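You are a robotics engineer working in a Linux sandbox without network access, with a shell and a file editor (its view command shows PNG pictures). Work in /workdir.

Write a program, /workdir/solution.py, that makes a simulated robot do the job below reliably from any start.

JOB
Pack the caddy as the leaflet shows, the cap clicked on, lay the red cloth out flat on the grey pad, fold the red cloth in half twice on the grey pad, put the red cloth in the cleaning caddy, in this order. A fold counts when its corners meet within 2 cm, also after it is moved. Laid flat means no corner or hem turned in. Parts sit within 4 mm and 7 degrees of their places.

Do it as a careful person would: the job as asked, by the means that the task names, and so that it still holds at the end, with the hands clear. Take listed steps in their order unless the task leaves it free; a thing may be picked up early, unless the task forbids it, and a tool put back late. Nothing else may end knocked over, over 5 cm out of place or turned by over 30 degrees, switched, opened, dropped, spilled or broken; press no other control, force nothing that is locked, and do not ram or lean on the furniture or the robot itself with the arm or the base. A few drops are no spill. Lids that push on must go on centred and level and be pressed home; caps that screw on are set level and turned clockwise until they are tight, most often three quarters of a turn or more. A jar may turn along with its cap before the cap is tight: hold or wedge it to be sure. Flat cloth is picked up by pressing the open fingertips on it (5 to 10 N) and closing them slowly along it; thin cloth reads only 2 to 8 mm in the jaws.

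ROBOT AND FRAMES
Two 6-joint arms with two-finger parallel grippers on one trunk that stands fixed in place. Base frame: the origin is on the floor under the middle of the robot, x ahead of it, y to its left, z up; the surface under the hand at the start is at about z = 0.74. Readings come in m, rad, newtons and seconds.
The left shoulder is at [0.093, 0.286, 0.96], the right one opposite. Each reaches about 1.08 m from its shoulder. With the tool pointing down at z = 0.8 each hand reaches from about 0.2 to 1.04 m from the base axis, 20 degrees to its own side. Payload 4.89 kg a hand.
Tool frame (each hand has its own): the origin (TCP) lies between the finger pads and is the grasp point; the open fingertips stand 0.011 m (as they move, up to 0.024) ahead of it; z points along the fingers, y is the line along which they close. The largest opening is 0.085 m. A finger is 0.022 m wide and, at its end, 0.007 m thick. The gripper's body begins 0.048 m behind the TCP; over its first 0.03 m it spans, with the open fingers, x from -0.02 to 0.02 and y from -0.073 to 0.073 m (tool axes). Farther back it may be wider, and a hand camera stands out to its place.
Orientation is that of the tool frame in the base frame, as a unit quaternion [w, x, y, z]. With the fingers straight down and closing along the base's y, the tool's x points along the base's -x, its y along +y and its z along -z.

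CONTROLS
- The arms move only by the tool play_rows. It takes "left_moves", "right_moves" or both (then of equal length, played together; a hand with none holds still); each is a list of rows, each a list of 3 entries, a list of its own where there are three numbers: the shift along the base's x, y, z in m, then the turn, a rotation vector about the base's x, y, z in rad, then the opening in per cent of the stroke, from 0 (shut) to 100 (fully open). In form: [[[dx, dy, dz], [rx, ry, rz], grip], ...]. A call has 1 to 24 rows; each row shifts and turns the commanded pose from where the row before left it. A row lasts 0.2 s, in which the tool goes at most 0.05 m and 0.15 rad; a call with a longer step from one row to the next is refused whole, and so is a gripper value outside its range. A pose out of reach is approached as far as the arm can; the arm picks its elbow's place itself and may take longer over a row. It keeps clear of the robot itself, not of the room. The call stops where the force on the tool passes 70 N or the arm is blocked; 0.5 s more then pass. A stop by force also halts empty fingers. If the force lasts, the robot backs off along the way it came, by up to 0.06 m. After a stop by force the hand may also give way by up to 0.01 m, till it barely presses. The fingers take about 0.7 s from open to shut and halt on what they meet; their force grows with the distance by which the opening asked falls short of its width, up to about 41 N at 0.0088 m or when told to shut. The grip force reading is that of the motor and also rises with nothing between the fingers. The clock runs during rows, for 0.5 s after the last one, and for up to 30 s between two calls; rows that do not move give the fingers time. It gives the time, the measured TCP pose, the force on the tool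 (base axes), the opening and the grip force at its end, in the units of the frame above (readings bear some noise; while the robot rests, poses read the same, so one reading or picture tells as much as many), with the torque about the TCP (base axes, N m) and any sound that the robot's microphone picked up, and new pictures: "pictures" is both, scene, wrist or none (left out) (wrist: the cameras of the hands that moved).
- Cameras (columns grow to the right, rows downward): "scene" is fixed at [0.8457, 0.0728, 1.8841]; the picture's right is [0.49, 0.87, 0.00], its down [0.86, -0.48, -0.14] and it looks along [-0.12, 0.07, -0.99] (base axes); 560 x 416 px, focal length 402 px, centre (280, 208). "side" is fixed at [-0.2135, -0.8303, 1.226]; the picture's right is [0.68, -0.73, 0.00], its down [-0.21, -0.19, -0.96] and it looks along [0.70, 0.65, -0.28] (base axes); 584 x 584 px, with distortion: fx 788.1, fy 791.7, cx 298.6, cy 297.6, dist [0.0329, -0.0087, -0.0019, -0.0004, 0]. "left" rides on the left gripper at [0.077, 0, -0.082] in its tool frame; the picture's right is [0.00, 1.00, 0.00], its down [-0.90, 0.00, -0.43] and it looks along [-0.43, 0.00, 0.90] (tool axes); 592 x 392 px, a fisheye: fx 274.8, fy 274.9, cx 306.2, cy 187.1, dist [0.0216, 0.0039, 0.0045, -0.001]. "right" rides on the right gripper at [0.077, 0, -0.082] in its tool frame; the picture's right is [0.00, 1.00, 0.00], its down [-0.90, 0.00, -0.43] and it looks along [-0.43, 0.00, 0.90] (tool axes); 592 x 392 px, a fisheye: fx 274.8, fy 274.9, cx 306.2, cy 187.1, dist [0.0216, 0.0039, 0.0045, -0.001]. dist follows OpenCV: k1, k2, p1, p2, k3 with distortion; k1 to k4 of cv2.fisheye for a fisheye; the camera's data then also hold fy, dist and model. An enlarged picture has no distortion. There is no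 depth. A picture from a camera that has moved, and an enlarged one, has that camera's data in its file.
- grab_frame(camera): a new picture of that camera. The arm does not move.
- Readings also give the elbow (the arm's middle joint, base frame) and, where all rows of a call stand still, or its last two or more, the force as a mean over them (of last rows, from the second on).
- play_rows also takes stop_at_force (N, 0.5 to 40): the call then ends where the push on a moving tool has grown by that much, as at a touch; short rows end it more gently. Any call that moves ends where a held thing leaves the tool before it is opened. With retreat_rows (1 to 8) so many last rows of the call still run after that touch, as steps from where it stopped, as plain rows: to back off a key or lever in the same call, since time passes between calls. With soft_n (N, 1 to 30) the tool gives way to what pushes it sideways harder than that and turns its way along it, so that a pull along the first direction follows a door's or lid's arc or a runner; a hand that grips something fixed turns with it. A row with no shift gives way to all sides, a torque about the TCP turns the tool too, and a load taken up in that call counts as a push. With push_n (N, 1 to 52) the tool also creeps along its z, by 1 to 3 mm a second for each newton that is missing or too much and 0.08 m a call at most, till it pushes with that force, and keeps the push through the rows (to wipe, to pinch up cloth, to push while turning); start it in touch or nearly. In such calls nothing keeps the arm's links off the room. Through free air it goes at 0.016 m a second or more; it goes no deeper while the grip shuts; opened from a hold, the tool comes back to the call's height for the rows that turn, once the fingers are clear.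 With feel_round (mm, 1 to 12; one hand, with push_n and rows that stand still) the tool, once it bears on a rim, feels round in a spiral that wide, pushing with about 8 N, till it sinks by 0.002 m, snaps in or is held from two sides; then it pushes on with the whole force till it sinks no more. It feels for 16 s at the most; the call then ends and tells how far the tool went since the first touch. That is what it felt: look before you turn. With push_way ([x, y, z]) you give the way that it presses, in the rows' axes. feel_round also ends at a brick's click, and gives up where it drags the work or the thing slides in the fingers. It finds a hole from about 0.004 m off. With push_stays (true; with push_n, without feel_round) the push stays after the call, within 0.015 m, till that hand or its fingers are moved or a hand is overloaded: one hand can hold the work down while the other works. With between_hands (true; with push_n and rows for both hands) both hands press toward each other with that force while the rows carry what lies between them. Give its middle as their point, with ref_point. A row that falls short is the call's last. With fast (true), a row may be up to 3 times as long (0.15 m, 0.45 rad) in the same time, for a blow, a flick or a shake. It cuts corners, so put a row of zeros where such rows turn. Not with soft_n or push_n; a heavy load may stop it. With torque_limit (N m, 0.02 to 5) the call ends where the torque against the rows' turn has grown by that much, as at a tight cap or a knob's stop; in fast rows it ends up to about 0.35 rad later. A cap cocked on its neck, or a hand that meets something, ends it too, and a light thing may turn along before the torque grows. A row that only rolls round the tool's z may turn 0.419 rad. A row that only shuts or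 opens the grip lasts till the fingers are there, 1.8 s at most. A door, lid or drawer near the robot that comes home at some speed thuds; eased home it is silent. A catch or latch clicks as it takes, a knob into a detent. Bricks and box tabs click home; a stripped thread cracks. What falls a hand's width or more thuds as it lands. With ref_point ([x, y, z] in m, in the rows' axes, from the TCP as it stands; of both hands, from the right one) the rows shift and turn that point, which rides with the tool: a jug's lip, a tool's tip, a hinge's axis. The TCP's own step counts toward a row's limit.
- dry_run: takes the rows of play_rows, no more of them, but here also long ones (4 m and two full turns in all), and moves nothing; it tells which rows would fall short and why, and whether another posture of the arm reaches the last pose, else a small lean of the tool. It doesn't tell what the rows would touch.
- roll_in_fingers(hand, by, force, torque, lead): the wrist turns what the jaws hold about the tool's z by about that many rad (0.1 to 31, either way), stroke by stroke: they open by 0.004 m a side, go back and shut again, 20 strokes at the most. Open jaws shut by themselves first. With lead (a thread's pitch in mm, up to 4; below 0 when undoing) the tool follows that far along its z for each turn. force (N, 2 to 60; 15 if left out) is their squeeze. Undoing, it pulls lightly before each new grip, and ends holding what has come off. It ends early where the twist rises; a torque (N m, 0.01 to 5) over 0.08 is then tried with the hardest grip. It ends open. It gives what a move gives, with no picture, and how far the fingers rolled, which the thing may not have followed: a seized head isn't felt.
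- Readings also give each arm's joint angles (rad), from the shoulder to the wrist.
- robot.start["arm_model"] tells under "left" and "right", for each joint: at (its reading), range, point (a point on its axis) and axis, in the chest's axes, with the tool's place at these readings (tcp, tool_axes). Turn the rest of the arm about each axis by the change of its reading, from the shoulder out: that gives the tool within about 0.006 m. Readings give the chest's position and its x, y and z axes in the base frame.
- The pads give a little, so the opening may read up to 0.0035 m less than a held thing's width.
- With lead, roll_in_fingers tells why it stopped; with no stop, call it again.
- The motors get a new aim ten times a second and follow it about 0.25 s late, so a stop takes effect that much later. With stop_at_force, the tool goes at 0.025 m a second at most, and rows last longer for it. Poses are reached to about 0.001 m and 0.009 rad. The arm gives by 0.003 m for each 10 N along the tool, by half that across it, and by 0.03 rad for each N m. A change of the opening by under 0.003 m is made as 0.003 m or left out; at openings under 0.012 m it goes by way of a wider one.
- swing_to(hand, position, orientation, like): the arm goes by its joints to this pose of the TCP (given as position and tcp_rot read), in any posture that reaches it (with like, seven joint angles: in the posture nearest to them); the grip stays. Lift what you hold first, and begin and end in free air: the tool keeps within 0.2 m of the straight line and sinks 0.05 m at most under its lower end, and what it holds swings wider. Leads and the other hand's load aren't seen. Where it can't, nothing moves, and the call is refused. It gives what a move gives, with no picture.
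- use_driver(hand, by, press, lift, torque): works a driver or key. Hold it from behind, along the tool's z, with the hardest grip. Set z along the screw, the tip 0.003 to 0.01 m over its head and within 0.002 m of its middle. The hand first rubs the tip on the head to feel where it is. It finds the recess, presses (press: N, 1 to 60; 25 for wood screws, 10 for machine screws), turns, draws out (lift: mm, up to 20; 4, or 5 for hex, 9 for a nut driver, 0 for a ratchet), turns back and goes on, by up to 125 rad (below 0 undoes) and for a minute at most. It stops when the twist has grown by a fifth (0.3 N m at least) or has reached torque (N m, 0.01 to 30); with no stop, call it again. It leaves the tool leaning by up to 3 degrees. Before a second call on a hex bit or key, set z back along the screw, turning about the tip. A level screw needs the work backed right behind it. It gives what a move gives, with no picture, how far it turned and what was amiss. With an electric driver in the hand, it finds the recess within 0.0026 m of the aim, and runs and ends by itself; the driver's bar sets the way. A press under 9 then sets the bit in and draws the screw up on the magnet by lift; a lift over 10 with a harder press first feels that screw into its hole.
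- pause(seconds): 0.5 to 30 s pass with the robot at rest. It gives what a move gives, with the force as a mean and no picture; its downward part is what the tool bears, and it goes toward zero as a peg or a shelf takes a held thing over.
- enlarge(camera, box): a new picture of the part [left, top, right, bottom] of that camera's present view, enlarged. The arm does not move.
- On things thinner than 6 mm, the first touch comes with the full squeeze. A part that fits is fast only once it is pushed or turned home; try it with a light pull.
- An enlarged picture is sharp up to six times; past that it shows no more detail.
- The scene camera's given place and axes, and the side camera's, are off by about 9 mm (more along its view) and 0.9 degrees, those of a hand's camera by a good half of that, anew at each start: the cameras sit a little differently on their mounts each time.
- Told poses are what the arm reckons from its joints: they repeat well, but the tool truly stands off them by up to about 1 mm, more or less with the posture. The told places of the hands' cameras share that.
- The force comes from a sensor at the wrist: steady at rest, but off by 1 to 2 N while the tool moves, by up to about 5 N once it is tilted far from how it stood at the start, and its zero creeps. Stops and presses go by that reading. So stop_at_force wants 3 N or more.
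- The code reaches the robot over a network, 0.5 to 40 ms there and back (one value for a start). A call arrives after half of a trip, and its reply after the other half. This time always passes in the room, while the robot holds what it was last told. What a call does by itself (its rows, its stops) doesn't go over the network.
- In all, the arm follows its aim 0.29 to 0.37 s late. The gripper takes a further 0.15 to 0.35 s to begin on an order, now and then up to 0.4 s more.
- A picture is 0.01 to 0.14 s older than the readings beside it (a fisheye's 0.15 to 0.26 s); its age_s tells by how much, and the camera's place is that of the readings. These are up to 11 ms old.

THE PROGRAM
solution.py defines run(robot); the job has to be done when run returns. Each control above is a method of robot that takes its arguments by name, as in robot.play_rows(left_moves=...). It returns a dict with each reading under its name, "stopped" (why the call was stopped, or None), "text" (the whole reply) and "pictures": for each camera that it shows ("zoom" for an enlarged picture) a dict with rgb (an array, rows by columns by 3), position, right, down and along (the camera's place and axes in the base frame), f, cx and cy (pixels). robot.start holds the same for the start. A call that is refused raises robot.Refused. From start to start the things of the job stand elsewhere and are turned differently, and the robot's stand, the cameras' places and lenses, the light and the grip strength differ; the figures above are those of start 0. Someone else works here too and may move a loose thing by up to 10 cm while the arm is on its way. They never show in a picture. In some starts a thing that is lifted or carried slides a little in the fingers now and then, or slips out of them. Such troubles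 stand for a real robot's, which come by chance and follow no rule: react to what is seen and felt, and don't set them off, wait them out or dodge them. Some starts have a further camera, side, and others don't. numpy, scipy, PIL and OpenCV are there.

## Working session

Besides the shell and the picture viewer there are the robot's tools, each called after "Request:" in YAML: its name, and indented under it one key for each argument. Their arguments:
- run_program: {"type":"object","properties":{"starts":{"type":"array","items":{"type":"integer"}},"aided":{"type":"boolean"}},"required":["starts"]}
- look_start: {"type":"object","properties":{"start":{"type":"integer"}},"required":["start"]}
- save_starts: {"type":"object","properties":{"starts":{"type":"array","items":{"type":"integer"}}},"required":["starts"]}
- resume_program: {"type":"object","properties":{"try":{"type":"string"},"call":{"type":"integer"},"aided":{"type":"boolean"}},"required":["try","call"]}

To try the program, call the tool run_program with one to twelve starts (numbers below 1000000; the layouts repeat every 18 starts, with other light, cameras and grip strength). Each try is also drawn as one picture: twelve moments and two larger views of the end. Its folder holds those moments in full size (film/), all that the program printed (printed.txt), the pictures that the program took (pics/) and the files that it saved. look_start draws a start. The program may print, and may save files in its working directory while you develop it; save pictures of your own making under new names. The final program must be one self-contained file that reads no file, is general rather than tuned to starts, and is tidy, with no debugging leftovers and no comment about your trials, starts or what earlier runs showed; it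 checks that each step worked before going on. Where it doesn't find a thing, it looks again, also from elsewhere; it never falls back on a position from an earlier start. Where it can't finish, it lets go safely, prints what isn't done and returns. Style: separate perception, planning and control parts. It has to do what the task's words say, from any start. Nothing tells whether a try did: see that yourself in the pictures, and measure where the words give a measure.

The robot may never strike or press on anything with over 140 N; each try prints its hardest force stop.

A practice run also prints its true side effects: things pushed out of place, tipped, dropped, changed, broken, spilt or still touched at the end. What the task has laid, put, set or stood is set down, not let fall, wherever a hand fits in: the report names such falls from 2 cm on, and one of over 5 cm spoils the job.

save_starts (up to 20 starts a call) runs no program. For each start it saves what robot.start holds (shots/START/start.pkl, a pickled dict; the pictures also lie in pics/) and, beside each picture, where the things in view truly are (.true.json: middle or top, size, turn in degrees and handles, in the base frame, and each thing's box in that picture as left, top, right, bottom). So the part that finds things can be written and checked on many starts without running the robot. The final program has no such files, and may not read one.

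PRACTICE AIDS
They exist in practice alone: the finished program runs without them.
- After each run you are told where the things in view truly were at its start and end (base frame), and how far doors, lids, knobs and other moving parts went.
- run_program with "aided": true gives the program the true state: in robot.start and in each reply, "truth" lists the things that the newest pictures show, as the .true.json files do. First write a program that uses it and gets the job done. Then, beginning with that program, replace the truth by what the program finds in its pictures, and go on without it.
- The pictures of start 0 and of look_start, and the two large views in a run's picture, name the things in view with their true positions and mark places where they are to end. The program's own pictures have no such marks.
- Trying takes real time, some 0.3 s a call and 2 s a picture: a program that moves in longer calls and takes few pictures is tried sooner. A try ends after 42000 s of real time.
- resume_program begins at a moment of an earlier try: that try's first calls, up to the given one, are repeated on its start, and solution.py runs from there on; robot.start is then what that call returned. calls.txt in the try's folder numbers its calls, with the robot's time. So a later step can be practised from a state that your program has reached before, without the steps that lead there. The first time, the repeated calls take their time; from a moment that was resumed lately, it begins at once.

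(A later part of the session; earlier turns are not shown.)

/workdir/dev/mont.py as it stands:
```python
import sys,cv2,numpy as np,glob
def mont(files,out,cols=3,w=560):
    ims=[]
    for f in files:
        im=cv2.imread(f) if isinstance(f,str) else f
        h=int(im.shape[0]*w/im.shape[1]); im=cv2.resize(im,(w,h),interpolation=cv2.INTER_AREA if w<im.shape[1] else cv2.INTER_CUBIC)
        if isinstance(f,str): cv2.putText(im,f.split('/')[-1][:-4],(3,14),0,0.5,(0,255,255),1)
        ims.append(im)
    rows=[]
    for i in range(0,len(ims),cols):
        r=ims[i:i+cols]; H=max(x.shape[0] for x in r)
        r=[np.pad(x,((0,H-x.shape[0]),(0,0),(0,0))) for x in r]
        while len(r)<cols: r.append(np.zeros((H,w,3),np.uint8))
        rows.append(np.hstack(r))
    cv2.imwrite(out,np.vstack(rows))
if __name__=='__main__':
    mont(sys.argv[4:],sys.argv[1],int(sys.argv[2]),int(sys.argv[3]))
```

```bash
cd /workdir/dev; cat dbg.py build.py var.py mk.py fake2.py; ls ../runs/047_start46 | head -50; ls ../shots | head -30; ls ../pics | head
```

```text
import pickle, time, traceback
np.set_printoptions(precision=4, suppress=True, linewidth=170)
T0 = time.time(); TRUE = {}; NPIC = [0]; LASTPIC = [0]
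def log(*a):
    with open('log.txt', 'a') as f: print(*a, file=f)
def keep(name, obj): pickle.dump(obj, open(name + '.pkl', 'wb'))
def note(reply):
    for t in reply.get('truth', []) or []:
        TRUE[t['name'], 'centre' in t] = t
def truth(name, centre=True): return TRUE.get((name, centre))
def pictured(rig, cam, reply):
    note(reply); NPIC[0] += 1; LASTPIC[0] = next(iter(reply["pictures"].values()))
LIMIT = [700]
def played(rig, paths, count, options):
    r = rig.reading
    if time.time() - T0 > LIMIT[0]: raise RuntimeError('time limit')
    extra = [l[:170] for l in r['text'].split('\n') if l.strip() and not l.startswith(('left_', 'right_', 'chest', 'time_s', 'left joints', 'right joints', 'stopped', 'truth'))]
    log('    t%.1f' % r['time_s'], count, {k: v for k, v in options.items() if k != 'push_way'} or '', *['%s %s gap %.1f gf %.0f F %s' % (h[0], rig.pose(h).p, 1000 * rig.gap(h), r[h + '_grip_force'], rig.force(h).round(1)) for h in paths], 'STOP ' + r['stopped'][:130] if r['stopped'] else '', extra or '')
def off(rig, part, pose):
    t = truth(part.name)
    if not t: return ''
    return 'err %s tilt %.1f/%s' % (((pose.p - t['centre']) * 1000).round(1), math.degrees(math.acos(min(1, abs(pose.R[2, 2])))), t.get('tilt'))
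def caddy_off(rig, pose):
    t = truth('cleaning caddy')
    if not t: return ''
    return 'err %s yaw %.1f/%s' % (((pose.raised(0.021).p - t['centre']) * 1000).round(1), math.degrees(bearing(pose.R[:, 0])), t.get('yaw'))
def told(s):
    r = s.room
    log('overview caddy', caddy_off(s.rig, r.caddy), 'heap', r.heap and (r.heap.pose.p, r.heap.half), *['\n    %s %s' % (p.name, off(s.rig, p, q)) for p, q in r.loose.items()])
def where(rig, hand, part, tag):
    ld = rig.loads[hand]
    log('  at', tag, 'seat off', ((rig.pose(hand) @ ld[1]).p - rig.room.seat(part).p) * 1000 if ld else (rig.pose(hand).p - rig.room.seat(part).p) * 1000, 'T', rig.reading[hand + '_ft_torque'])
def checkpoint(rig, name):
    r = rig.room
    keep('cp_' + name, dict(cams={n: (c.correction.p, c.correction.R, c.gains) for n, c in rig.cameras.items()}, pad=(r.pad.p, r.pad.R), outline=r.outline, brink=r.brink, **({'caddy': (r.caddy.p, r.caddy.R)} if r.caddy else {}), packed=[p.name for p in r.packed], t=rig.reading['time_s']))
    log('CHECKPOINT', name, 't', rig.reading['time_s'], 'pics', NPIC[0], 'real', round(time.time() - T0))
def resumed(robot, cp):
    """rig for a resumed run; cp is a checkpoint pickle"""
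    d = pickle.load(open(cp, 'rb'))
    robot.start['pictures'] = {}
    for n in HANDS + ('scene',):
        r = robot.grab_frame(camera=n); note(r); robot.start['pictures'][n] = r['pictures'][n]
    room = Room(); rig = Rig(robot, room); survey = Survey(rig, room)
    for n, (p, R, g) in d['cams'].items():
        rig.cameras[n].correction = Pose(p, R); rig.cameras[n].gains = g
    room.pad = Pose(*d['pad']); room.packed = {p for p in PARTS if p.name in d['packed']}
    scene = View(rig.cameras['scene'], robot.start['pictures']['scene'], np.vstack([rig.balls(h) for h in HANDS]))
    room.outline = d.get('outline', None)
    if room.outline is None: room.outline = spot_table(scene, room.pad)
    room.brink = d.get('brink', 0.192)
    room.leaflet = spot_leaflet(scene, room.pad); room.caddy = Pose(*d['caddy']) if 'caddy' in d else Caddy.spot(scene, room.table)
    for h in HANDS:
        if rig.gap(h) < 0.008: rig.asked[h] = 0.0
    return room, rig, survey
NSHEET = [0]
def true_corners(rig):
    t = truth('red cloth')
    return (np.array(t['own_corners']), t['lies_open']) if t and 'own_corners' in t else (np.zeros((0, 3)), 0)
def sheet_seen(rig, S, tag=''):
    tc, opened = true_corners(rig); NSHEET[0] += 1
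    im = np.clip(S.rgb * 200 / np.percentile(S.rgb[S.mask > 0], 95), 0, 255).astype(np.uint8).copy()
    cv2.polylines(im, [S.plan.cell(S.outline).round().astype(np.int32)], True, (255, 255, 0), 1)
    im = np.ascontiguousarray(im.transpose(1, 0, 2)[::-1, ::-1]); H, W = im.shape[:2]
    def px(p): c = S.plan.cell(p); return (int(W - 1 - c[1]), int(H - 1 - c[0]))
    for e, col in zip(S.hems(), [(0, 255, 0), (255, 160, 0), (60, 60, 255)]): cv2.polylines(im, [np.array([px(p) for p in e.line], np.int32)], False, col, 2)
    keep('sheet%02d' % NSHEET[0], dict(rgb=S.rgb.astype(np.float16), seen=S.seen, origin=S.plan.origin, z=S.plan.z, true=tc))
    for p in tc: cv2.circle(im, px(p), 4, (0, 255, 255), 2)
    cv2.putText(im, '%s %.0f%% true %.0f t%.0f' % (tag, 100 * S.share, 100 * opened if opened <= 1.5 else opened, rig.reading['time_s']), (5, 22), 0, 0.7, (255, 255, 0), 2)
    cv2.imwrite('sheet%02d.png' % NSHEET[0], im[..., ::-1])
    log('SHEET', NSHEET[0], tag, 'area %.3f' % S.share, 'true', opened, (1000 * tc).round().astype(int).tolist(), 'hems', ['%.0f/%.0f' % (1000 * e.length, 1000 * e.merit) for e in S.hems()], 't%.0f' % rig.reading['time_s'], 'real', round(time.time() - T0))
def side_shot(rig, p, size=0.5):
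    try:
        r = rig.robot.grab_frame(camera='side') if 'side' not in SIDE else None
        if r: SIDE['side'] = r['pictures']['side']
        q = SIDE['side']; L = Lens(q); e = told_pose(q); u = L.pixels(e.inverse().apply(p)); h = L.f[0] * size / 2 / np.linalg.norm(p - e.p)
        u = np.clip(u, h, L.size - h); r = rig.robot.enlarge(camera='side', box=[int(v) for v in (*(u - h), *(u + h))]); note(r); return r
    except Exception as ex:
        r = rig.robot.grab_frame(camera='scene'); note(r); return r
SIDE = {}
def tips_vs_corners(rig, hands):
    tc, _ = true_corners(rig); out = []
    for h in hands:
        tip = rig.pose(h) @ Pose([0, 0, 0.024])
        if len(tc):
            k = np.linalg.norm(tc - tip.p, axis=1).argmin(); out.append('%s gap %.1f gf %.0f corner%d in tool %s' % (h[0], 1000 * rig.gap(h), rig.squeeze(h), k, (1000 * tip.inverse().apply(tc[k])).round(0)))
        else: out.append('%s gap %.1f gf %.0f' % (h[0], 1000 * rig.gap(h), rig.squeeze(h)))
    return out
def pinched(rig, holds):
    log('  PINCHED', ['%s gap %.1f gf %.0f' % (h[0], 1000 * rig.gap(h), rig.squeeze(h)) for h in holds])
def planned(f, c):
    log('  PLAN cost %.1f way %s' % (c.cost, c.way.round(1)), 'FLIP' * getattr(c, 'flip', 0), *['%s %s yaw %.2f lean %.2f draw %.0f -> %s swing %.2f lean %.2f' % (h[0], x.p.round(3), x.yaw, np.linalg.norm(x.tilt), 1000 * x.draw, c.end[h].p.round(3), c.end[h].yaw - x.yaw, np.linalg.norm(c.end[h].tilt)) for h, x in c.start.items()])
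    fn = 'sheet%02d.png' % f.shown if hasattr(f, 'shown') else None
    if fn:
        im = cv2.imread(fn); H, W = im.shape[:2]
        def px(p): q = f.sheet.plan.cell(p); return (int(W - 1 - q[1]), int(H - 1 - q[0]))
        for x in c.start.values():
            o = x.opened().p
            for s in (1, -1): cv2.line(im, px(o + s * 0.024 * x.line + 0.011 * heading(x.yaw)), px(o + s * 0.024 * x.line - 0.011 * heading(x.yaw)), (255, 0, 255), 5)
        cv2.imwrite(fn, im)
def hung(rig, span):
    m = (rig.pose('left').p + rig.pose('right').p) / 2; m = m if m[0] > 0.5 else rig.room.pad.p
    r = side_shot(rig, at_height(m, (m[2] + 0.74) / 2), 0.55 if m[2] > 1 else 0.4); NSHEET[0] += 1
    cv2.imwrite('sheet%02d.png' % NSHEET[0], next(iter(r['pictures'].values()))['rgb'][..., ::-1])
    log('  HUNG span %.3f' % span, *tips_vs_corners(rig, HANDS), [rig.force(h).round(1) for h in HANDS])
NTIP = [0]; TIPS = [True]
def tipshot(rig, hands, tag, dz=0.0, size=0.09):
    if not TIPS[0]: return
    for h in hands:
        p = rig.pose(h).apply([0, 0, 0.022]) + dz * UP
        rig.zoom(h, p, size); NTIP[0] += 1
        cv2.imwrite('tip%02d_%03d_%s_%s.png' % (NSHEET[0], NTIP[0], h[0], tag), LASTPIC[0]['rgb'][..., ::-1])
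def keep_shot(tag):
    NTIP[0] += 1; cv2.imwrite('tip%02d_%03d_%s.png' % (NSHEET[0], NTIP[0], tag), LASTPIC[0]['rgb'][..., ::-1])
def corners_now(rig, tag):
    rig.rest(); note(rig.robot.grab_frame(camera='scene')); tc, o = true_corners(rig)
    log('  CORNERS', tag, 't%.0f' % rig.reading['time_s'], o, (tc * 1000).round().astype(int).tolist()); return tc
def quad_seen(f, tag):
    sheet = f.inspect(); q = Quad(sheet); sheet_seen(f.rig, sheet, tag); f.sheet = sheet; f.shown = NSHEET[0]
    log('  QUAD', (q.corners[:, :2] * 1000).round().astype(int).tolist(), 'len', (q.lengths * 1000).round(), 'blunt', (q.blunt * 1000).round(), 'ragged %.0f' % (1000 * q.ragged))
    return q
def balance(rig, h):
    q = rig.pose(h); F = rig.force(h); T = np.array(rig.reading[h + '_ft_torque'])
    return 'F %.1f off %.0f z %.4f' % (F[2], 1000 * (T @ q.R[:, 0]) / -max(F[2], 1), q.apply([0, 0, finger_reach(rig.gap(h))])[2])
def corner_spread(rig):
    tc, o = true_corners(rig); d = cdist(tc, tc)
    return 'pairs 01 %.0f 12 %.0f 23 %.0f 30 %.0f 02 %.0f 13 %.0f' % tuple(1000 * d[a, b] for a, b in ((0, 1), (1, 2), (2, 3), (3, 0), (0, 2), (1, 3)))
def shot(rig, tag, p=None, size=0.3):
    rig.rest(); r = side_shot(rig, rig.room.pad.p + 0.03 * UP if p is None else p, size); NTIP[0] += 1
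    cv2.imwrite('tip%02d_%03d_side_%s.png' % (NSHEET[0], NTIP[0], tag), next(iter(r['pictures'].values()))['rgb'][..., ::-1])
    tc, o = true_corners(rig); log('  SHOT', tag, o, (tc * 1000).round().astype(int).tolist(), truth('red cloth').get('top_z'), ['%s gap %.1f gf %.0f' % (h[0], 1000 * rig.gap(h), rig.squeeze(h)) for h in HANDS])
def inspected(f, sheet):
    sheet_seen(f.rig, sheet); f.sheet = sheet; f.shown = NSHEET[0]
    try:
        q = Quad(sheet)
        log('  QUAD', (q.corners[:, :2] * 1000).round().astype(int).tolist(), 'len', (q.lengths * 1000).round(), 'blunt', (q.blunt * 1000).round(), 'ragged %.0f' % (1000 * q.ragged))
    except Exception as e: log('  QUAD failed', e)
def debug_start(robot):
    import os, re
    note(robot.start); cwd = os.getcwd(); m = re.search(r'start(\d+)', cwd)
    key = np.round(robot.start['pictures']['scene']['position'], 4).tolist()
    n = min(KEYS, key=lambda k: np.linalg.norm(np.array(KEYS[k]) - key)) if KEYS else -1
    LIMIT[0] = TIME_LIMIT
    log('START', n, cwd, key)
KEYS, VARIANTS, TIME_LIMIT = {}, {}, 1300
import glob,sys,os
D=os.path.dirname(os.path.abspath(__file__))
def source(): return "\n\n".join(open(f).read().rstrip()+"\n" for f in sorted(glob.glob(D+'/src/*.py')))
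def clean(): return ''.join(l for l in source().splitlines(True) if not l.rstrip().endswith('#D'))
if __name__=='__main__':
    s=source()
    open(D+'/lib.py','w').write(s)
    open(D+'/clean.py','w').write(clean())
    if sys.argv[1:]==['final']: s=clean(); sys.argv[1:]=[]
    for extra in sys.argv[1:]:
        s+="\n\n"+open(extra).read()
    compile(s,'solution.py','exec')
    open(D+'/../solution.py','w').write(s)
    print(len(s.splitlines()),'lines')
"""var.py 'python dict of start -> variant' [limit]: writes v_.py"""
import sys,pickle,numpy as np
V=eval(sys.argv[1]); K={n:np.round(pickle.load(open(f'/workdir/shots/{n}/start.pkl','rb'))['pictures']['scene']['position'],4).tolist() for n in V}
open('/workdir/dev/v_.py','w').write('KEYS, VARIANTS, TIME_LIMIT = %r, %r, %s\n'%(K,V,sys.argv[2] if len(sys.argv)>2 else 1300))
"""mk.py run cp body.py : build a resumable test"""
import sys,pickle,subprocess
d=open(f'/workdir/runs/{sys.argv[1]}/cp_{sys.argv[2]}.pkl','rb').read()
body=open(sys.argv[3]).read()
open('/tmp/body.py','w').write('CP=%r\n'%d+'''
def run(robot):
    open('cp.pkl','wb').write(CP)
    try:
        room, rig, survey = resumed(robot, 'cp.pkl'); LIMIT[0] = 1e9
        body(rig, room, survey)
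    except Exception:
        log(traceback.format_exc())
'''+body)
subprocess.run(['python3','build.py','dbg.py','/tmp/body.py'])
"""dry test of folds and stow on the layouts"""
import sys
args=sys.argv[1:]; sys.argv=sys.argv[:1]
from fake import *
import math,traceback
def Q(m,a,b,yaw=0):
    q=t_cloth.Q(m,a,b,yaw); S=s.Sheet.__new__(s.Sheet); c=q.corners; S.outline=np.vstack([np.linspace(c[i],c[(i+1)%4],100) for i in range(4)]); S.depth=lambda p: np.ones(len(p)); S.share=a*b/.296**2; q.blunt=np.zeros(4); q.sheet=S; S.quad=q; S.end=lambda c,o,w: s.Pose(c,s.turn(s.UP*s.bearing(w))); q.flaw=lambda *f:None; return q
s.Quad=lambda sh:sh.quad; s.tipshot=lambda *a:0; s.inspected=lambda *a:0
for n in map(int,args):
    R,room,T=t_cloth.setup(n); r2=s.Room(); r2.pad=s.Pose(room.pad.p); r2.caddy=s.Pose(room.caddy.p); r2.packed=set(s.PARTS); r2.leaflet=room.leaflet; r2.outline=np.array([[-1,0,room.pad.p[0]-0.19]]); r2.brink=0.19
    bot=Bot(pickle.load(open(f'/workdir/shots/{n}/start.pkl','rb'))); rig=s.Rig(bot,r2); rig.move(s.PARKING); s.Survey(rig,r2).touch_brink(); r2.brink=0.19
    queue=[]
    class Sv:
        track_caddy=staticmethod(lambda b: None)
        cloth_round=staticmethod(lambda *a: queue.pop(0).sheet)
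        @staticmethod
        def cloth(): rig.park(); return queue.pop(0).sheet
    f=s.Folder(rig,r2,Sv); f.planner=s.ClothPlanner(rig.arms,r2)
    keeper=s.HANDS[int(r2.pad.p[1]<-0.02)]; sd=s.SIDES[keeper]; t0=bot.r['time_s']
    try:
        flat=Q(r2.pad.p+[0,0,.002],.296,.296)
        for c in range(4):
            try: f.smooth(flat,c)
            except s.Trouble as x: print('  smooth',c,x)
            rig.park()
        for e in range(4):
            try: f.slide(Q(r2.pad.p+[0,0,.002]-0.04*flat.outs[e],.296,.296),e)
            except s.Trouble as x: print('  slide',e,x)
            rig.park()
        t0=bot.r['time_s']
        way=s.heading(sd*s.SKEW); side=sd*np.cross(s.UP,way); corner=r2.pad.apply([-0.19-s.OVERHANG,sd*0.12,0.002])
        m=corner+0.074*way-0.148*side; half=Q(m,.148,.296,s.bearing(way))
        queue[:]=[half,half,Q(m-0.074*side,.148,.148,s.bearing(way)),Q(s.at_height([r2.pad.p[0]-0.19+0.055,m[1]-0.07*sd],0.746),.14,.148,0.02),Q(r2.caddy.apply(s.Caddy.TRAY_MIDDLE),.148,.148)]
        quad,k,spine=f.fold_once(flat)
        quad=f.fold_again(quad,k,spine)
        f.stow(quad,-sd); rig.park()
        print(n,r2.pad.p.round(3),keeper,'ok %.0f s'%(bot.r['time_s']-t0))
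    except s.Trouble as e:
        print(n,r2.pad.p.round(3),keeper,'TROUBLE',e,[(x.name,x.line[:60]) for x in traceback.extract_tb(e.__traceback__)][1:4])
calls.txt
cp_begin.pkl
cp_bottle.pkl
cp_brush.pkl
cp_cap.pkl
cp_eraser.pkl
cp_flat.pkl
cp_fold1.pkl
cp_fold2.pkl
film.png
log.txt
printed.txt
sheet01.pkl
sheet01.png
sheet02.png
sheet03.pkl
sheet03.png
sheet04.pkl
sheet04.png
sheet05.png
sheet06.pkl
sheet06.png
sheet07.pkl
sheet07.png
sheet08.png
sheet09.pkl
sheet09.png
sheet10.pkl
sheet10.png
sheet11.pkl
sheet11.png
sheet12.pkl
sheet12.png
sheet13.pkl
sheet13.png
sheet14.pkl
sheet14.png
sheet15.pkl
sheet15.png
sheet16.pkl
sheet16.png
sheet17.pkl
sheet17.png
sheet18.png
sheet19.pkl
sheet19.png
sheet20.pkl
sheet20.png
sheet21.png
sheet22.pkl
0
1
10
11
12
13
14
15
16
17
2
3
4
5
6
7
8
9
```

```bash
cd /workdir/runs; for d in 047_*; do echo "=== $d"; grep -E "^CHECKPOINT|TROUBLE|GIVING|^FOLD|^STOWED|SMOOTH|Error" $d/log.txt | cut -c1-150 | uniq | head -40; done
```

```text
=== 047_start36
CHECKPOINT begin t 78.7 pics 12 real 108
TROUBLE stopped in row 4 (left hand): the held thing left the tool; the commanded pose is now the measured one
CHECKPOINT bottle t 153.8 pics 29 real 238
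CHECKPOINT cap t 224.0 pics 42 real 353
CHECKPOINT eraser t 323.0 pics 53 real 508
TROUBLE stopped in row 23 (right hand): the held thing left the tool; the commanded pose is now the measured one
GIVING UP the dusting brush does not get into its place
=== 047_start39
CHECKPOINT begin t 75.7 pics 12 real 105
TROUBLE stopped in row 11 (left hand): the held thing left the tool; the commanded pose is now the measured one
CHECKPOINT bottle t 205.2 pics 35 real 313
CHECKPOINT cap t 274.8 pics 48 real 433
CHECKPOINT eraser t 350.1 pics 59 real 546
CHECKPOINT brush t 394.5 pics 69 real 625
TROUBLE the fingers did not catch the cloth
CHECKPOINT flat t 610.4 pics 86 real 1774
FOLD 1 pairs 01 6 12 294 23 8 30 292 02 299 13 286
CHECKPOINT fold1 t 664.8 pics 87 real 2032
FOLD 2 pairs 01 7 12 12 23 8 30 7 02 6 13 7
CHECKPOINT fold2 t 701.8 pics 92 real 2225
STOWED pairs 01 10 12 16 23 4 30 10 02 10 13 14
CHECKPOINT stowed t 769.3 pics 100 real 2545
=== 047_start40
CHECKPOINT begin t 79.0 pics 12 real 120
CHECKPOINT bottle t 128.7 pics 23 real 199
CHECKPOINT cap t 199.6 pics 36 real 319
CHECKPOINT eraser t 275.8 pics 47 real 456
CHECKPOINT brush t 321.0 pics 57 real 525
TROUBLE stopped in row 2 (left hand): the force on the tool passed its limit at 84 N (the readings are from after the stop); the commanded pose is now
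CHECKPOINT flat t 838.1 pics 95 real 3379
FOLD 1 pairs 01 12 12 290 23 23 30 296 02 302 13 285
CHECKPOINT fold1 t 890.6 pics 96 real 3659
TROUBLE afresh the fold is not neat: its outline is ragged
CHECKPOINT flat t 1282.1 pics 125 real 5539
FOLD 1 pairs 01 13 12 289 23 9 30 293 02 300 13 282
CHECKPOINT fold1 t 1336.0 pics 126 real 5984
FOLD 2 pairs 01 12 12 12 23 8 30 11 02 6 13 7
CHECKPOINT fold2 t 1373.7 pics 131 real 6308
TROUBLE afresh the robot refused a move: row 1 steps farther than a row can; nothing moved
    if time.time() - T0 > LIMIT[0]: raise RuntimeError('time limit')
RuntimeError: time limit
=== 047_start41
CHECKPOINT begin t 69.6 pics 11 real 111
CHECKPOINT bottle t 147.0 pics 26 real 262
CHECKPOINT cap t 212.2 pics 39 real 364
CHECKPOINT eraser t 289.0 pics 50 real 481
CHECKPOINT brush t 335.6 pics 60 real 560
CHECKPOINT flat t 486.5 pics 74 real 1315
FOLD 1 pairs 01 8 12 293 23 19 30 292 02 301 13 284
CHECKPOINT fold1 t 539.8 pics 75 real 1562
TROUBLE afresh the fold is not neat: its outline is ragged
CHECKPOINT flat t 766.3 pics 93 real 2837
FOLD 1 pairs 01 3 12 291 23 4 30 291 02 294 13 289
CHECKPOINT fold1 t 821.3 pics 94 real 3146
FOLD 2 pairs 01 2 12 6 23 3 30 7 02 5 13 7
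CHECKPOINT fold2 t 857.1 pics 99 real 3355
STOWED pairs 01 3 12 7 23 7 30 13 02 9 13 12
CHECKPOINT stowed t 943.6 pics 110 real 3666
=== 047_start42
CHECKPOINT begin t 74.0 pics 11 real 105
CHECKPOINT bottle t 157.5 pics 24 real 255
CHECKPOINT cap t 249.8 pics 39 real 406
CHECKPOINT eraser t 330.4 pics 50 real 524
CHECKPOINT brush t 404.6 pics 62 real 664
CHECKPOINT flat t 616.6 pics 80 real 1636
FOLD 1 pairs 01 296 12 7 23 294 30 3 02 296 13 294
CHECKPOINT fold1 t 670.2 pics 81 real 1879
FOLD 2 pairs 01 7 12 8 23 5 30 4 02 9 13 6
CHECKPOINT fold2 t 708.7 pics 86 real 2144
STOWED pairs 01 18 12 5 23 18 30 2 02 18 13 18
CHECKPOINT stowed t 785.4 pics 94 real 2529
TROUBLE afresh the cloth does not lie inside the tray
  SMOOTH right [ 0.6775 -0.23    0.7459]
  SMOOTH right [ 0.6718 -0.2352  0.7459]
CHECKPOINT flat t 1441.2 pics 141 real 6697
FOLD 1 pairs 01 293 12 8 23 284 30 19 02 299 13 278
CHECKPOINT fold1 t 1500.4 pics 142 real 6992
FOLD 2 pairs 01 18 12 5 23 20 30 23 02 13 13 21
CHECKPOINT fold2 t 1543.6 pics 147 real 7347
    if time.time() - T0 > LIMIT[0]: raise RuntimeError('time limit')
RuntimeError: time limit
=== 047_start43
CHECKPOINT begin t 77.5 pics 12 real 117
CHECKPOINT bottle t 128.9 pics 21 real 197
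TROUBLE no hand can take the mister cap where it is
CHECKPOINT cap t 231.7 pics 45 real 403
CHECKPOINT eraser t 314.4 pics 56 real 526
CHECKPOINT brush t 360.5 pics 66 real 622
CHECKPOINT flat t 570.2 pics 84 real 1631
FOLD 1 pairs 01 294 12 8 23 292 30 6 02 298 13 288
CHECKPOINT fold1 t 620.2 pics 85 real 1859
FOLD 2 pairs 01 6 12 8 23 12 30 7 02 9 13 4
CHECKPOINT fold2 t 658.3 pics 90 real 2077
TROUBLE afresh the folded cloth does not come to the table's edge
  SMOOTH right [ 0.6309 -0.134   0.7462]
  SMOOTH right [ 0.6067 -0.1617  0.7462]
  SMOOTH right [ 0.929  -0.1314  0.7462]
  SMOOTH right [ 0.9458 -0.1496  0.7462]
CHECKPOINT flat t 1298.7 pics 150 real 5018
FOLD 1 pairs 01 23 12 281 23 5 30 296 02 300 13 277
CHECKPOINT fold1 t 1348.6 pics 151 real 5543
FOLD 2 pairs 01 23 12 30 23 11 30 5 02 12 13 20
CHECKPOINT fold2 t 1388.3 pics 156 real 5935
STOWED pairs 01 19 12 29 23 9 30 25 02 17 13 34
CHECKPOINT stowed t 1448.5 pics 164 real 6363
=== 047_start44
CHECKPOINT begin t 76.9 pics 12 real 124
TROUBLE stopped in row 9 (right hand): the held thing left the tool; the commanded pose is now the measured one
TROUBLE stopped in row 4 (right hand): the held thing left the tool; the commanded pose is now the measured one
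GIVING UP the mister bottle does not get into its place
=== 047_start46
CHECKPOINT begin t 74.3 pics 12 real 103
TROUBLE stopped in row 20 (left hand): the held thing left the tool; the commanded pose is now the measured one
TROUBLE the mister bottle is not where it was seen
TROUBLE no free way for the hand
TROUBLE the fingers met something on their way to the mister bottle
TROUBLE stopped in row 9 (right hand): the held thing left the tool; the commanded pose is now the measured one
CHECKPOINT bottle t 327.7 pics 101 real 546
TROUBLE the fingers do not hold the mister cap
CHECKPOINT cap t 422.7 pics 125 real 715
TROUBLE the fingers do not hold the felt eraser
TROUBLE stopped in row 6 (left hand): the held thing left the tool; the commanded pose is now the measured one
CHECKPOINT eraser t 557.1 pics 148 real 952
CHECKPOINT brush t 601.0 pics 158 real 1055
CHECKPOINT flat t 808.1 pics 176 real 2026
FOLD 1 pairs 01 22 12 293 23 10 30 292 02 301 13 284
CHECKPOINT fold1 t 859.2 pics 177 real 2286
FOLD 2 pairs 01 8 12 20 23 10 30 9 02 12 13 15
CHECKPOINT fold2 t 897.3 pics 182 real 2564
TROUBLE afresh the robot refused a move: row 1 steps farther than a row can; nothing moved
CHECKPOINT flat t 1329.7 pics 216 real 4753
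FOLD 1 pairs 01 5 12 296 23 9 30 292 02 301 13 288
CHECKPOINT fold1 t 1385.8 pics 217 real 5303
FOLD 2 pairs 01 5 12 11 23 8 30 9 02 7 13 7
CHECKPOINT fold2 t 1424.5 pics 222 real 5690
TROUBLE afresh the robot refused a move: row 1 steps farther than a row can; nothing moved
    if time.time() - T0 > LIMIT[0]: raise RuntimeError('time limit')
RuntimeError: time limit
=== 047_start47
CHECKPOINT begin t 75.5 pics 12 real 112
CHECKPOINT bottle t 126.6 pics 21 real 232
CHECKPOINT cap t 195.1 pics 34 real 382
CHECKPOINT eraser t 269.9 pics 45 real 494
CHECKPOINT brush t 315.5 pics 55 real 567
CHECKPOINT flat t 826.5 pics 95 real 3106
FOLD 1 pairs 01 294 12 9 23 292 30 13 02 300 13 286
CHECKPOINT fold1 t 877.5 pics 96 real 3365
FOLD 2 pairs 01 11 12 8 23 7 30 10 02 3 13 8
CHECKPOINT fold2 t 913.3 pics 101 real 3581
TROUBLE afresh the folded cloth does not come to the table's edge
    if time.time() - T0 > LIMIT[0]: raise RuntimeError('time limit')
RuntimeError: time limit
=== 047_start48
CHECKPOINT begin t 76.7 pics 12 real 113
CHECKPOINT bottle t 154.1 pics 26 real 234
CHECKPOINT cap t 224.3 pics 41 real 376
CHECKPOINT eraser t 302.3 pics 52 real 494
CHECKPOINT brush t 349.6 pics 62 real 568
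  SMOOTH left [0.6293 0.1102 0.7454]
  SMOOTH left [0.6143 0.1224 0.7454]
CHECKPOINT flat t 1201.6 pics 136 real 4414
FOLD 1 pairs 01 294 12 11 23 279 30 23 02 295 13 279
CHECKPOINT fold1 t 1254.6 pics 137 real 4679
FOLD 2 pairs 01 19 12 9 23 11 30 12 02 10 13 14
CHECKPOINT fold2 t 1291.8 pics 142 real 4912
STOWED pairs 01 20 12 6 23 18 30 17 02 17 13 15
CHECKPOINT stowed t 1363.1 pics 150 real 5518
TROUBLE afresh the cloth does not lie inside the tray
    if time.time() - T0 > LIMIT[0]: raise RuntimeError('time limit')
RuntimeError: time limit
=== 047_start51
CHECKPOINT begin t 76.0 pics 12 real 118
CHECKPOINT bottle t 122.1 pics 23 real 197
CHECKPOINT cap t 194.5 pics 38 real 320
CHECKPOINT eraser t 271.8 pics 49 real 442
CHECKPOINT brush t 318.1 pics 59 real 511
CHECKPOINT flat t 698.1 pics 88 real 2575
FOLD 1 pairs 01 19 12 292 23 4 30 292 02 294 13 290
CHECKPOINT fold1 t 754.0 pics 89 real 2914
FOLD 2 pairs 01 21 12 27 23 4 30 3 02 6 13 24
CHECKPOINT fold2 t 800.4 pics 94 real 3210
TROUBLE afresh the folded cloth does not come to the table's edge
    if time.time() - T0 > LIMIT[0]: raise RuntimeError('time limit')
RuntimeError: time limit
=== 047_start53
CHECKPOINT begin t 74.9 pics 12 real 130
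CHECKPOINT bottle t 150.2 pics 24 real 255
CHECKPOINT cap t 245.5 pics 39 real 432
CHECKPOINT eraser t 324.1 pics 50 real 548
CHECKPOINT brush t 368.8 pics 60 real 626
CHECKPOINT flat t 583.7 pics 78 real 1646
FOLD 1 pairs 01 293 12 4 23 294 30 2 02 296 13 291
CHECKPOINT fold1 t 641.8 pics 79 real 1936
FOLD 2 pairs 01 4 12 4 23 7 30 2 02 6 13 5
CHECKPOINT fold2 t 679.5 pics 84 real 2151
STOWED pairs 01 11 12 4 23 12 30 6 02 10 13 11
CHECKPOINT stowed t 741.5 pics 92 real 2430
```

```bash
cd /workdir/runs; for n in 43 47 51 39 41 53; do echo "=== $n"; awk '/CHECKPOINT fold2/{f=1} f' 047_start$n/log.txt | awk '/TROUBLE|STOWED/{print; exit} {print}' | grep -E "SHEET|QUAD|jut|press|SHOT|TROUBLE|STOWED|PINCHED" | cut -c1-210 | head -24; grep touched 047_start$n/log.txt | head -1; done
```

```text
=== 43
  press left F 3.9 off 16 z 0.7445
  SHOT shoved 0.22 [[649, -158, 749], [648, -153, 751], [653, -154, 753], [646, -153, 748]] 0.778 ['l gap 70.9 gf 2', 'r gap 22.4 gf 0']
SHEET 16  area 0.247 true 0.26 [[649, -158, 750], [648, -153, 751], [653, -153, 753], [646, -153, 748]] hems ['143/126', '151/123', '128/114', '101/93'] t680 real 2143
  QUAD [[779, -83], [706, 43], [577, -32], [652, -159]] len [146. 149. 147. 148.] blunt [3. 1. 0. 1.] ragged 2
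  jut -0.033918483504430386
  press left F 4.0 off 32 z 0.7445
  SHOT shoved 0.23 [[649, -158, 750], [649, -153, 751], [653, -153, 753], [646, -153, 748]] 0.778 ['l gap 70.9 gf 0', 'r gap 22.4 gf 0']
SHEET 17  area 0.225 true 0.24 [[649, -158, 750], [649, -153, 751], [652, -153, 753], [646, -153, 748]] hems ['126/111', '153/105', '104/94', '72/58'] t702 real 2200
  QUAD [[761, -93], [707, 43], [574, -29], [652, -159]] len [147. 151. 152. 128.] blunt [6. 6. 0. 0.] ragged 21
  jut -0.013188037000707808
  press left F 4.0 off -1 z 0.7445
  SHOT shoved 0.23 [[649, -158, 750], [649, -153, 751], [652, -152, 753], [646, -153, 748]] 0.778 ['l gap 70.9 gf 1', 'r gap 22.4 gf 0']
SHEET 18  area 0.223 true 0.24 [[649, -158, 750], [649, -153, 751], [652, -152, 753], [646, -153, 748]] hems ['125/112', '149/101', '105/95', '71/58'] t723 real 2256
  QUAD [[759, -95], [707, 43], [573, -29], [652, -159]] len [147. 152. 152. 125.] blunt [4. 6. 0. 0.] ragged 21
  jut -0.010491202572220582
TROUBLE afresh the folded cloth does not come to the table's edge
touched [0.7818 0.0155 0.7442]
=== 47
  press left F 4.7 off -18 z 0.7443
  SHOT shoved 0.22 [[641, -105, 754], [638, -102, 746], [643, -104, 752], [639, -99, 752]] 0.779 ['l gap 70.0 gf 1', 'r gap 22.4 gf 0']
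SHEET 30  area 0.241 true 0.26 [[642, -105, 755], [638, -102, 746], [643, -104, 752], [639, -99, 752]] hems ['148/136', '141/116', '121/105', '97/94'] t934 real 3655
  QUAD [[769, -38], [700, 91], [569, 20], [641, -108]] len [146. 149. 147. 146.] blunt [3. 2. 0. 1.] ragged 2
  jut -0.02385464980214741
  press left F 4.1 off 16 z 0.7444
  SHOT shoved 0.23 [[641, -104, 755], [639, -102, 746], [644, -104, 752], [640, -99, 752]] 0.776 ['l gap 70.0 gf 1', 'r gap 22.4 gf 0']
SHEET 31  area 0.237 true 0.26 [[642, -104, 756], [639, -102, 746], [644, -104, 752], [640, -99, 752]] hems ['147/133', '142/118', '125/112', '90/78'] t954 real 3718
  QUAD [[765, -30], [690, 95], [562, 17], [642, -107]] len [147. 150. 148. 145.] blunt [3. 2. 0. 1.] ragged 3
  jut -0.020972493660514624
  press left F 4.0 off -24 z 0.7442
  SHOT shoved 0.24 [[642, -103, 755], [640, -101, 746], [645, -103, 752], [641, -98, 752]] 0.774 ['l gap 70.0 gf 1', 'r gap 22.4 gf 0']
SHEET 32  area 0.232 true 0.26 [[643, -103, 756], [640, -101, 746], [645, -103, 752], [641, -98, 752]] hems ['147/132', '142/118', '101/86', '85/76'] t974 real 3766
  QUAD [[761, -22], [678, 98], [554, 15], [643, -106]] len [147. 149. 150. 145.] blunt [4. 2. 0. 0.] ragged 3
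  jut -0.019448528634386675
TROUBLE afresh the folded cloth does not come to the table's edge
touched [0.7794 0.0651 0.7439]
=== 51
  press left F 3.0 off -6 z 0.7439
  SHOT shoved 0.25 [[598, 21, 750], [607, 6, 761], [596, 26, 747], [596, 23, 748]] 0.767 ['l gap 70.7 gf 1', 'r gap 22.4 gf 0']
SHEET 23  area 0.237 true 0.26 [[598, 21, 750], [607, 6, 762], [596, 26, 747], [596, 23, 748]] hems ['297/200', '125/108'] t824 real 3276
  QUAD [[713, -149], [744, -4], [592, 25], [592, -125]] len [149. 155. 150. 123.] blunt [2. 6. 0. 0.] ragged 4
  jut 0.0059065091253391044
  press left F 4.0 off 3 z 0.7441
  SHOT shoved 0.25 [[594, 20, 748], [602, 5, 761], [592, 25, 745], [592, 22, 746]] 0.763 ['l gap 70.7 gf 1', 'r gap 22.4 gf 0']
SHEET 24  area 0.232 true 0.26 [[595, 20, 748], [603, 5, 761], [592, 25, 745], [592, 22, 747]] hems ['148/126', '122/103', '148/81'] t846 real 3331
  QUAD [[711, -149], [741, -3], [592, 23], [592, -127]] len [149. 150. 150. 121.] blunt [2. 5. 0. 0.] ragged 3
  jut 0.009030743538701397
  press left F 3.4 off -54 z 0.7440
  SHOT shoved 0.25 [[592, 20, 748], [600, 4, 761], [590, 25, 745], [590, 22, 746]] 0.763 ['l gap 70.7 gf 1', 'r gap 22.4 gf 0']
SHEET 25  area 0.230 true 0.26 [[592, 20, 748], [600, 4, 761], [590, 25, 745], [590, 22, 746]] hems ['143/126', '121/103', '153/81'] t870 real 3396
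  QUAD [[711, -148], [738, -2], [592, 22], [592, -127]] len [149. 148. 150. 121.] blunt [2. 5. 0. 0.] ragged 3
  jut 0.011292290103970731
TROUBLE afresh the folded cloth does not come to the table's edge
touched [ 0.78   -0.1352  0.7438]
=== 39
  press left F 4.1 off -1 z 0.7446
  SHOT shoved 0.26 [[583, 115, 742], [583, 109, 738], [587, 116, 745], [587, 109, 745]] 0.76 ['l gap 70.7 gf 1', 'r gap 21.7 gf 0']
SHEET 14  area 0.210 true 0.26 [[583, 115, 742], [583, 109, 738], [587, 116, 745], [587, 109, 745]] hems ['150/136', '111/96', '135/95', '150/33'] t723 real 2272
  QUAD [[705, -53], [730, 93], [597, 116], [597, -38]] len [148. 135. 153. 109.] blunt [1. 3. 0. 0.] ragged 3
  jut 0.017831645028161425
  PINCHED ['r gap 5.3 gf 5']
  SHOT clamp 0.26 [[583, 115, 743], [583, 109, 739], [588, 116, 745], [587, 110, 745]] 0.758 ['l gap 70.3 gf 0', 'r gap 5.3 gf 6']
  SHOT ferry 0.08 [[670, -207, 902], [679, -209, 904], [667, -198, 896], [672, -198, 895]] 0.905 ['l gap 70.3 gf 0', 'r gap 4.9 gf 5']
  SHOT down 0.26 [[673, -412, 756], [682, -412, 755], [669, -403, 757], [675, -402, 757]] 0.765 ['l gap 70.3 gf 0', 'r gap 5.9 gf 8']
SHEET 15  area 0.262 true 0.27 [[671, -414, 751], [680, -415, 747], [669, -404, 751], [673, -404, 751]] hems ['177/139', '152/111', '118/96', '79/41'] t768 real 2542
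  QUAD [[820, -408], [809, -261], [663, -258], [669, -418]] len [148. 146. 160. 151.] blunt [3. 1. 9. 6.] ragged 7
  SHOT stowed 0.27 [[671, -414, 751], [680, -415, 747], [669, -404, 751], [673, -404, 751]] 0.763 ['l gap 70.3 gf 0', 'r gap 22.0 gf 0']
STOWED pairs 01 10 12 16 23 4 30 10 02 10 13 14
touched [ 0.7795 -0.0355  0.7438]
=== 41
  press left F 3.4 off 62 z 0.7440
  SHOT shoved 0.25 [[639, 70, 744], [640, 67, 746], [643, 71, 747], [645, 68, 749]] 0.762 ['l gap 70.8 gf 1', 'r gap 21.6 gf 0']
SHEET 25  area 0.216 true 0.26 [[639, 70, 744], [640, 67, 746], [643, 71, 747], [645, 68, 749]] hems ['142/121', '144/118', '112/87'] t880 real 3438
  QUAD [[753, -98], [785, 47], [644, 73], [644, -78]] len [148. 143. 150. 110.] blunt [2. 4. 0. 0.] ragged 4
  jut 0.012815231289553447
  press left F 4.0 off 32 z 0.7441
  SHOT shoved 0.25 [[635, 69, 742], [635, 66, 744], [639, 70, 746], [640, 67, 748]] 0.76 ['l gap 71.3 gf 1', 'r gap 21.6 gf 0']
SHEET 26  area 0.210 true 0.26 [[635, 69, 742], [635, 66, 744], [639, 70, 746], [640, 67, 748]] hems ['140/123', '142/121', '109/89'] t903 real 3493
  QUAD [[751, -97], [780, 49], [645, 71], [644, -79]] len [149. 137. 150. 108.] blunt [2. 4. 0. 0.] ragged 4
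  jut 0.017448770901661553
  PINCHED ['r gap 3.9 gf 39']
  SHOT clamp 0.26 [[634, 68, 744], [635, 67, 746], [639, 70, 752], [640, 66, 753]] 0.761 ['l gap 70.8 gf 0', 'r gap 3.9 gf 38']
  SHOT ferry 0.08 [[730, -256, 905], [729, -254, 902], [723, -246, 897], [725, -239, 893]] 0.905 ['l gap 70.8 gf 0', 'r gap 3.9 gf 39']
  SHOT down 0.26 [[729, -458, 759], [727, -458, 759], [723, -453, 760], [723, -447, 762]] 0.766 ['l gap 70.8 gf 0', 'r gap 4.4 gf 39']
SHEET 27  area 0.252 true 0.26 [[730, -462, 748], [728, -462, 750], [723, -458, 752], [725, -451, 753]] hems ['151/140', '145/123', '147/104'] t942 real 3664
  QUAD [[865, -448], [850, -300], [701, -314], [723, -463]] len [149. 150. 151. 143.] blunt [2. 3. 6. 3.] ragged 4
  SHOT stowed 0.26 [[730, -462, 748], [728, -462, 750], [723, -458, 752], [725, -451, 753]] 0.764 ['l gap 70.8 gf 0', 'r gap 22.3 gf 0']
STOWED pairs 01 3 12 7 23 7 30 13 02 9 13 12
touched [ 0.8288 -0.0843  0.744 ]
=== 53
  press left F 3.8 off -18 z 0.7450
  SHOT shoved 0.25 [[633, 115, 741], [629, 112, 737], [629, 116, 734], [630, 113, 743]] 0.759 ['l gap 71.2 gf 1', 'r gap 22.0 gf 0']
SHEET 16  area 0.197 true 0.25 [[633, 115, 741], [629, 112, 737], [629, 116, 734], [631, 113, 743]] hems ['146/129', '127/113', '106/89', '147/61'] t700 real 2205
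  QUAD [[753, -47], [772, 98], [647, 113], [647, -35]] len [146. 126. 147. 107.] blunt [2. 3. 0. 0.] ragged 3
  jut 0.02263802658179881
  PINCHED ['r gap 4.0 gf 40']
  SHOT clamp 0.26 [[633, 115, 745], [628, 112, 741], [628, 115, 739], [629, 112, 752]] 0.759 ['l gap 70.8 gf 0', 'r gap 4.0 gf 40']
  SHOT ferry 0.07 [[719, -189, 899], [724, -202, 909], [726, -211, 911], [724, -183, 905]] 0.911 ['l gap 70.8 gf 0', 'r gap 4.0 gf 40']
  SHOT down 0.25 [[721, -403, 755], [726, -411, 766], [723, -414, 765], [724, -399, 773]] 0.773 ['l gap 70.8 gf 0', 'r gap 4.4 gf 40']
SHEET 17  area 0.254 true 0.27 [[719, -413, 749], [726, -421, 749], [723, -422, 747], [723, -412, 754]] hems ['150/133', '143/128', '149/127', '146/126'] t740 real 2427
  QUAD [[866, -422], [863, -271], [715, -270], [722, -421]] len [151. 148. 151. 144.] blunt [4. 1. 5. 1.] ragged 4
  SHOT stowed 0.27 [[719, -413, 749], [726, -421, 749], [723, -422, 747], [723, -412, 754]] 0.763 ['l gap 70.8 gf 0', 'r gap 22.4 gf 0']
STOWED pairs 01 11 12 4 23 12 30 6 02 10 13 11
touched [ 0.8309 -0.0346  0.7438]
```

```bash
cd /workdir/runs; ls 047_start43 | grep -E "tip1[4-8]|sheet1[4-8].png" ; ls 047_start47 | grep -E "tip(29|3[0-2])|sheet(29|3[0-2]).png"; cd ../dev; python3 mont.py ../v/a.png 4 450 ../runs/047_start43/sheet15.png ../runs/047_start43/sheet16.png ../runs/047_start43/sheet17.png $(ls ../runs/047_start43/tip16*shoved*) ../runs/047_start47/sheet29.png ../runs/047_start47/sheet30.png ../runs/047_start47/sheet32.png $(ls ../runs/047_start47/tip30*shoved*)
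```

```text
sheet14.png
sheet15.png
sheet16.png
sheet17.png
sheet18.png
tip15_006_side_shoved.png
tip16_007_side_shoved.png
tip17_008_side_shoved.png
sheet29.png
sheet30.png
sheet31.png
sheet32.png
tip29_006_side_shoved.png
tip30_007_side_shoved.png
tip31_008_side_shoved.png
```

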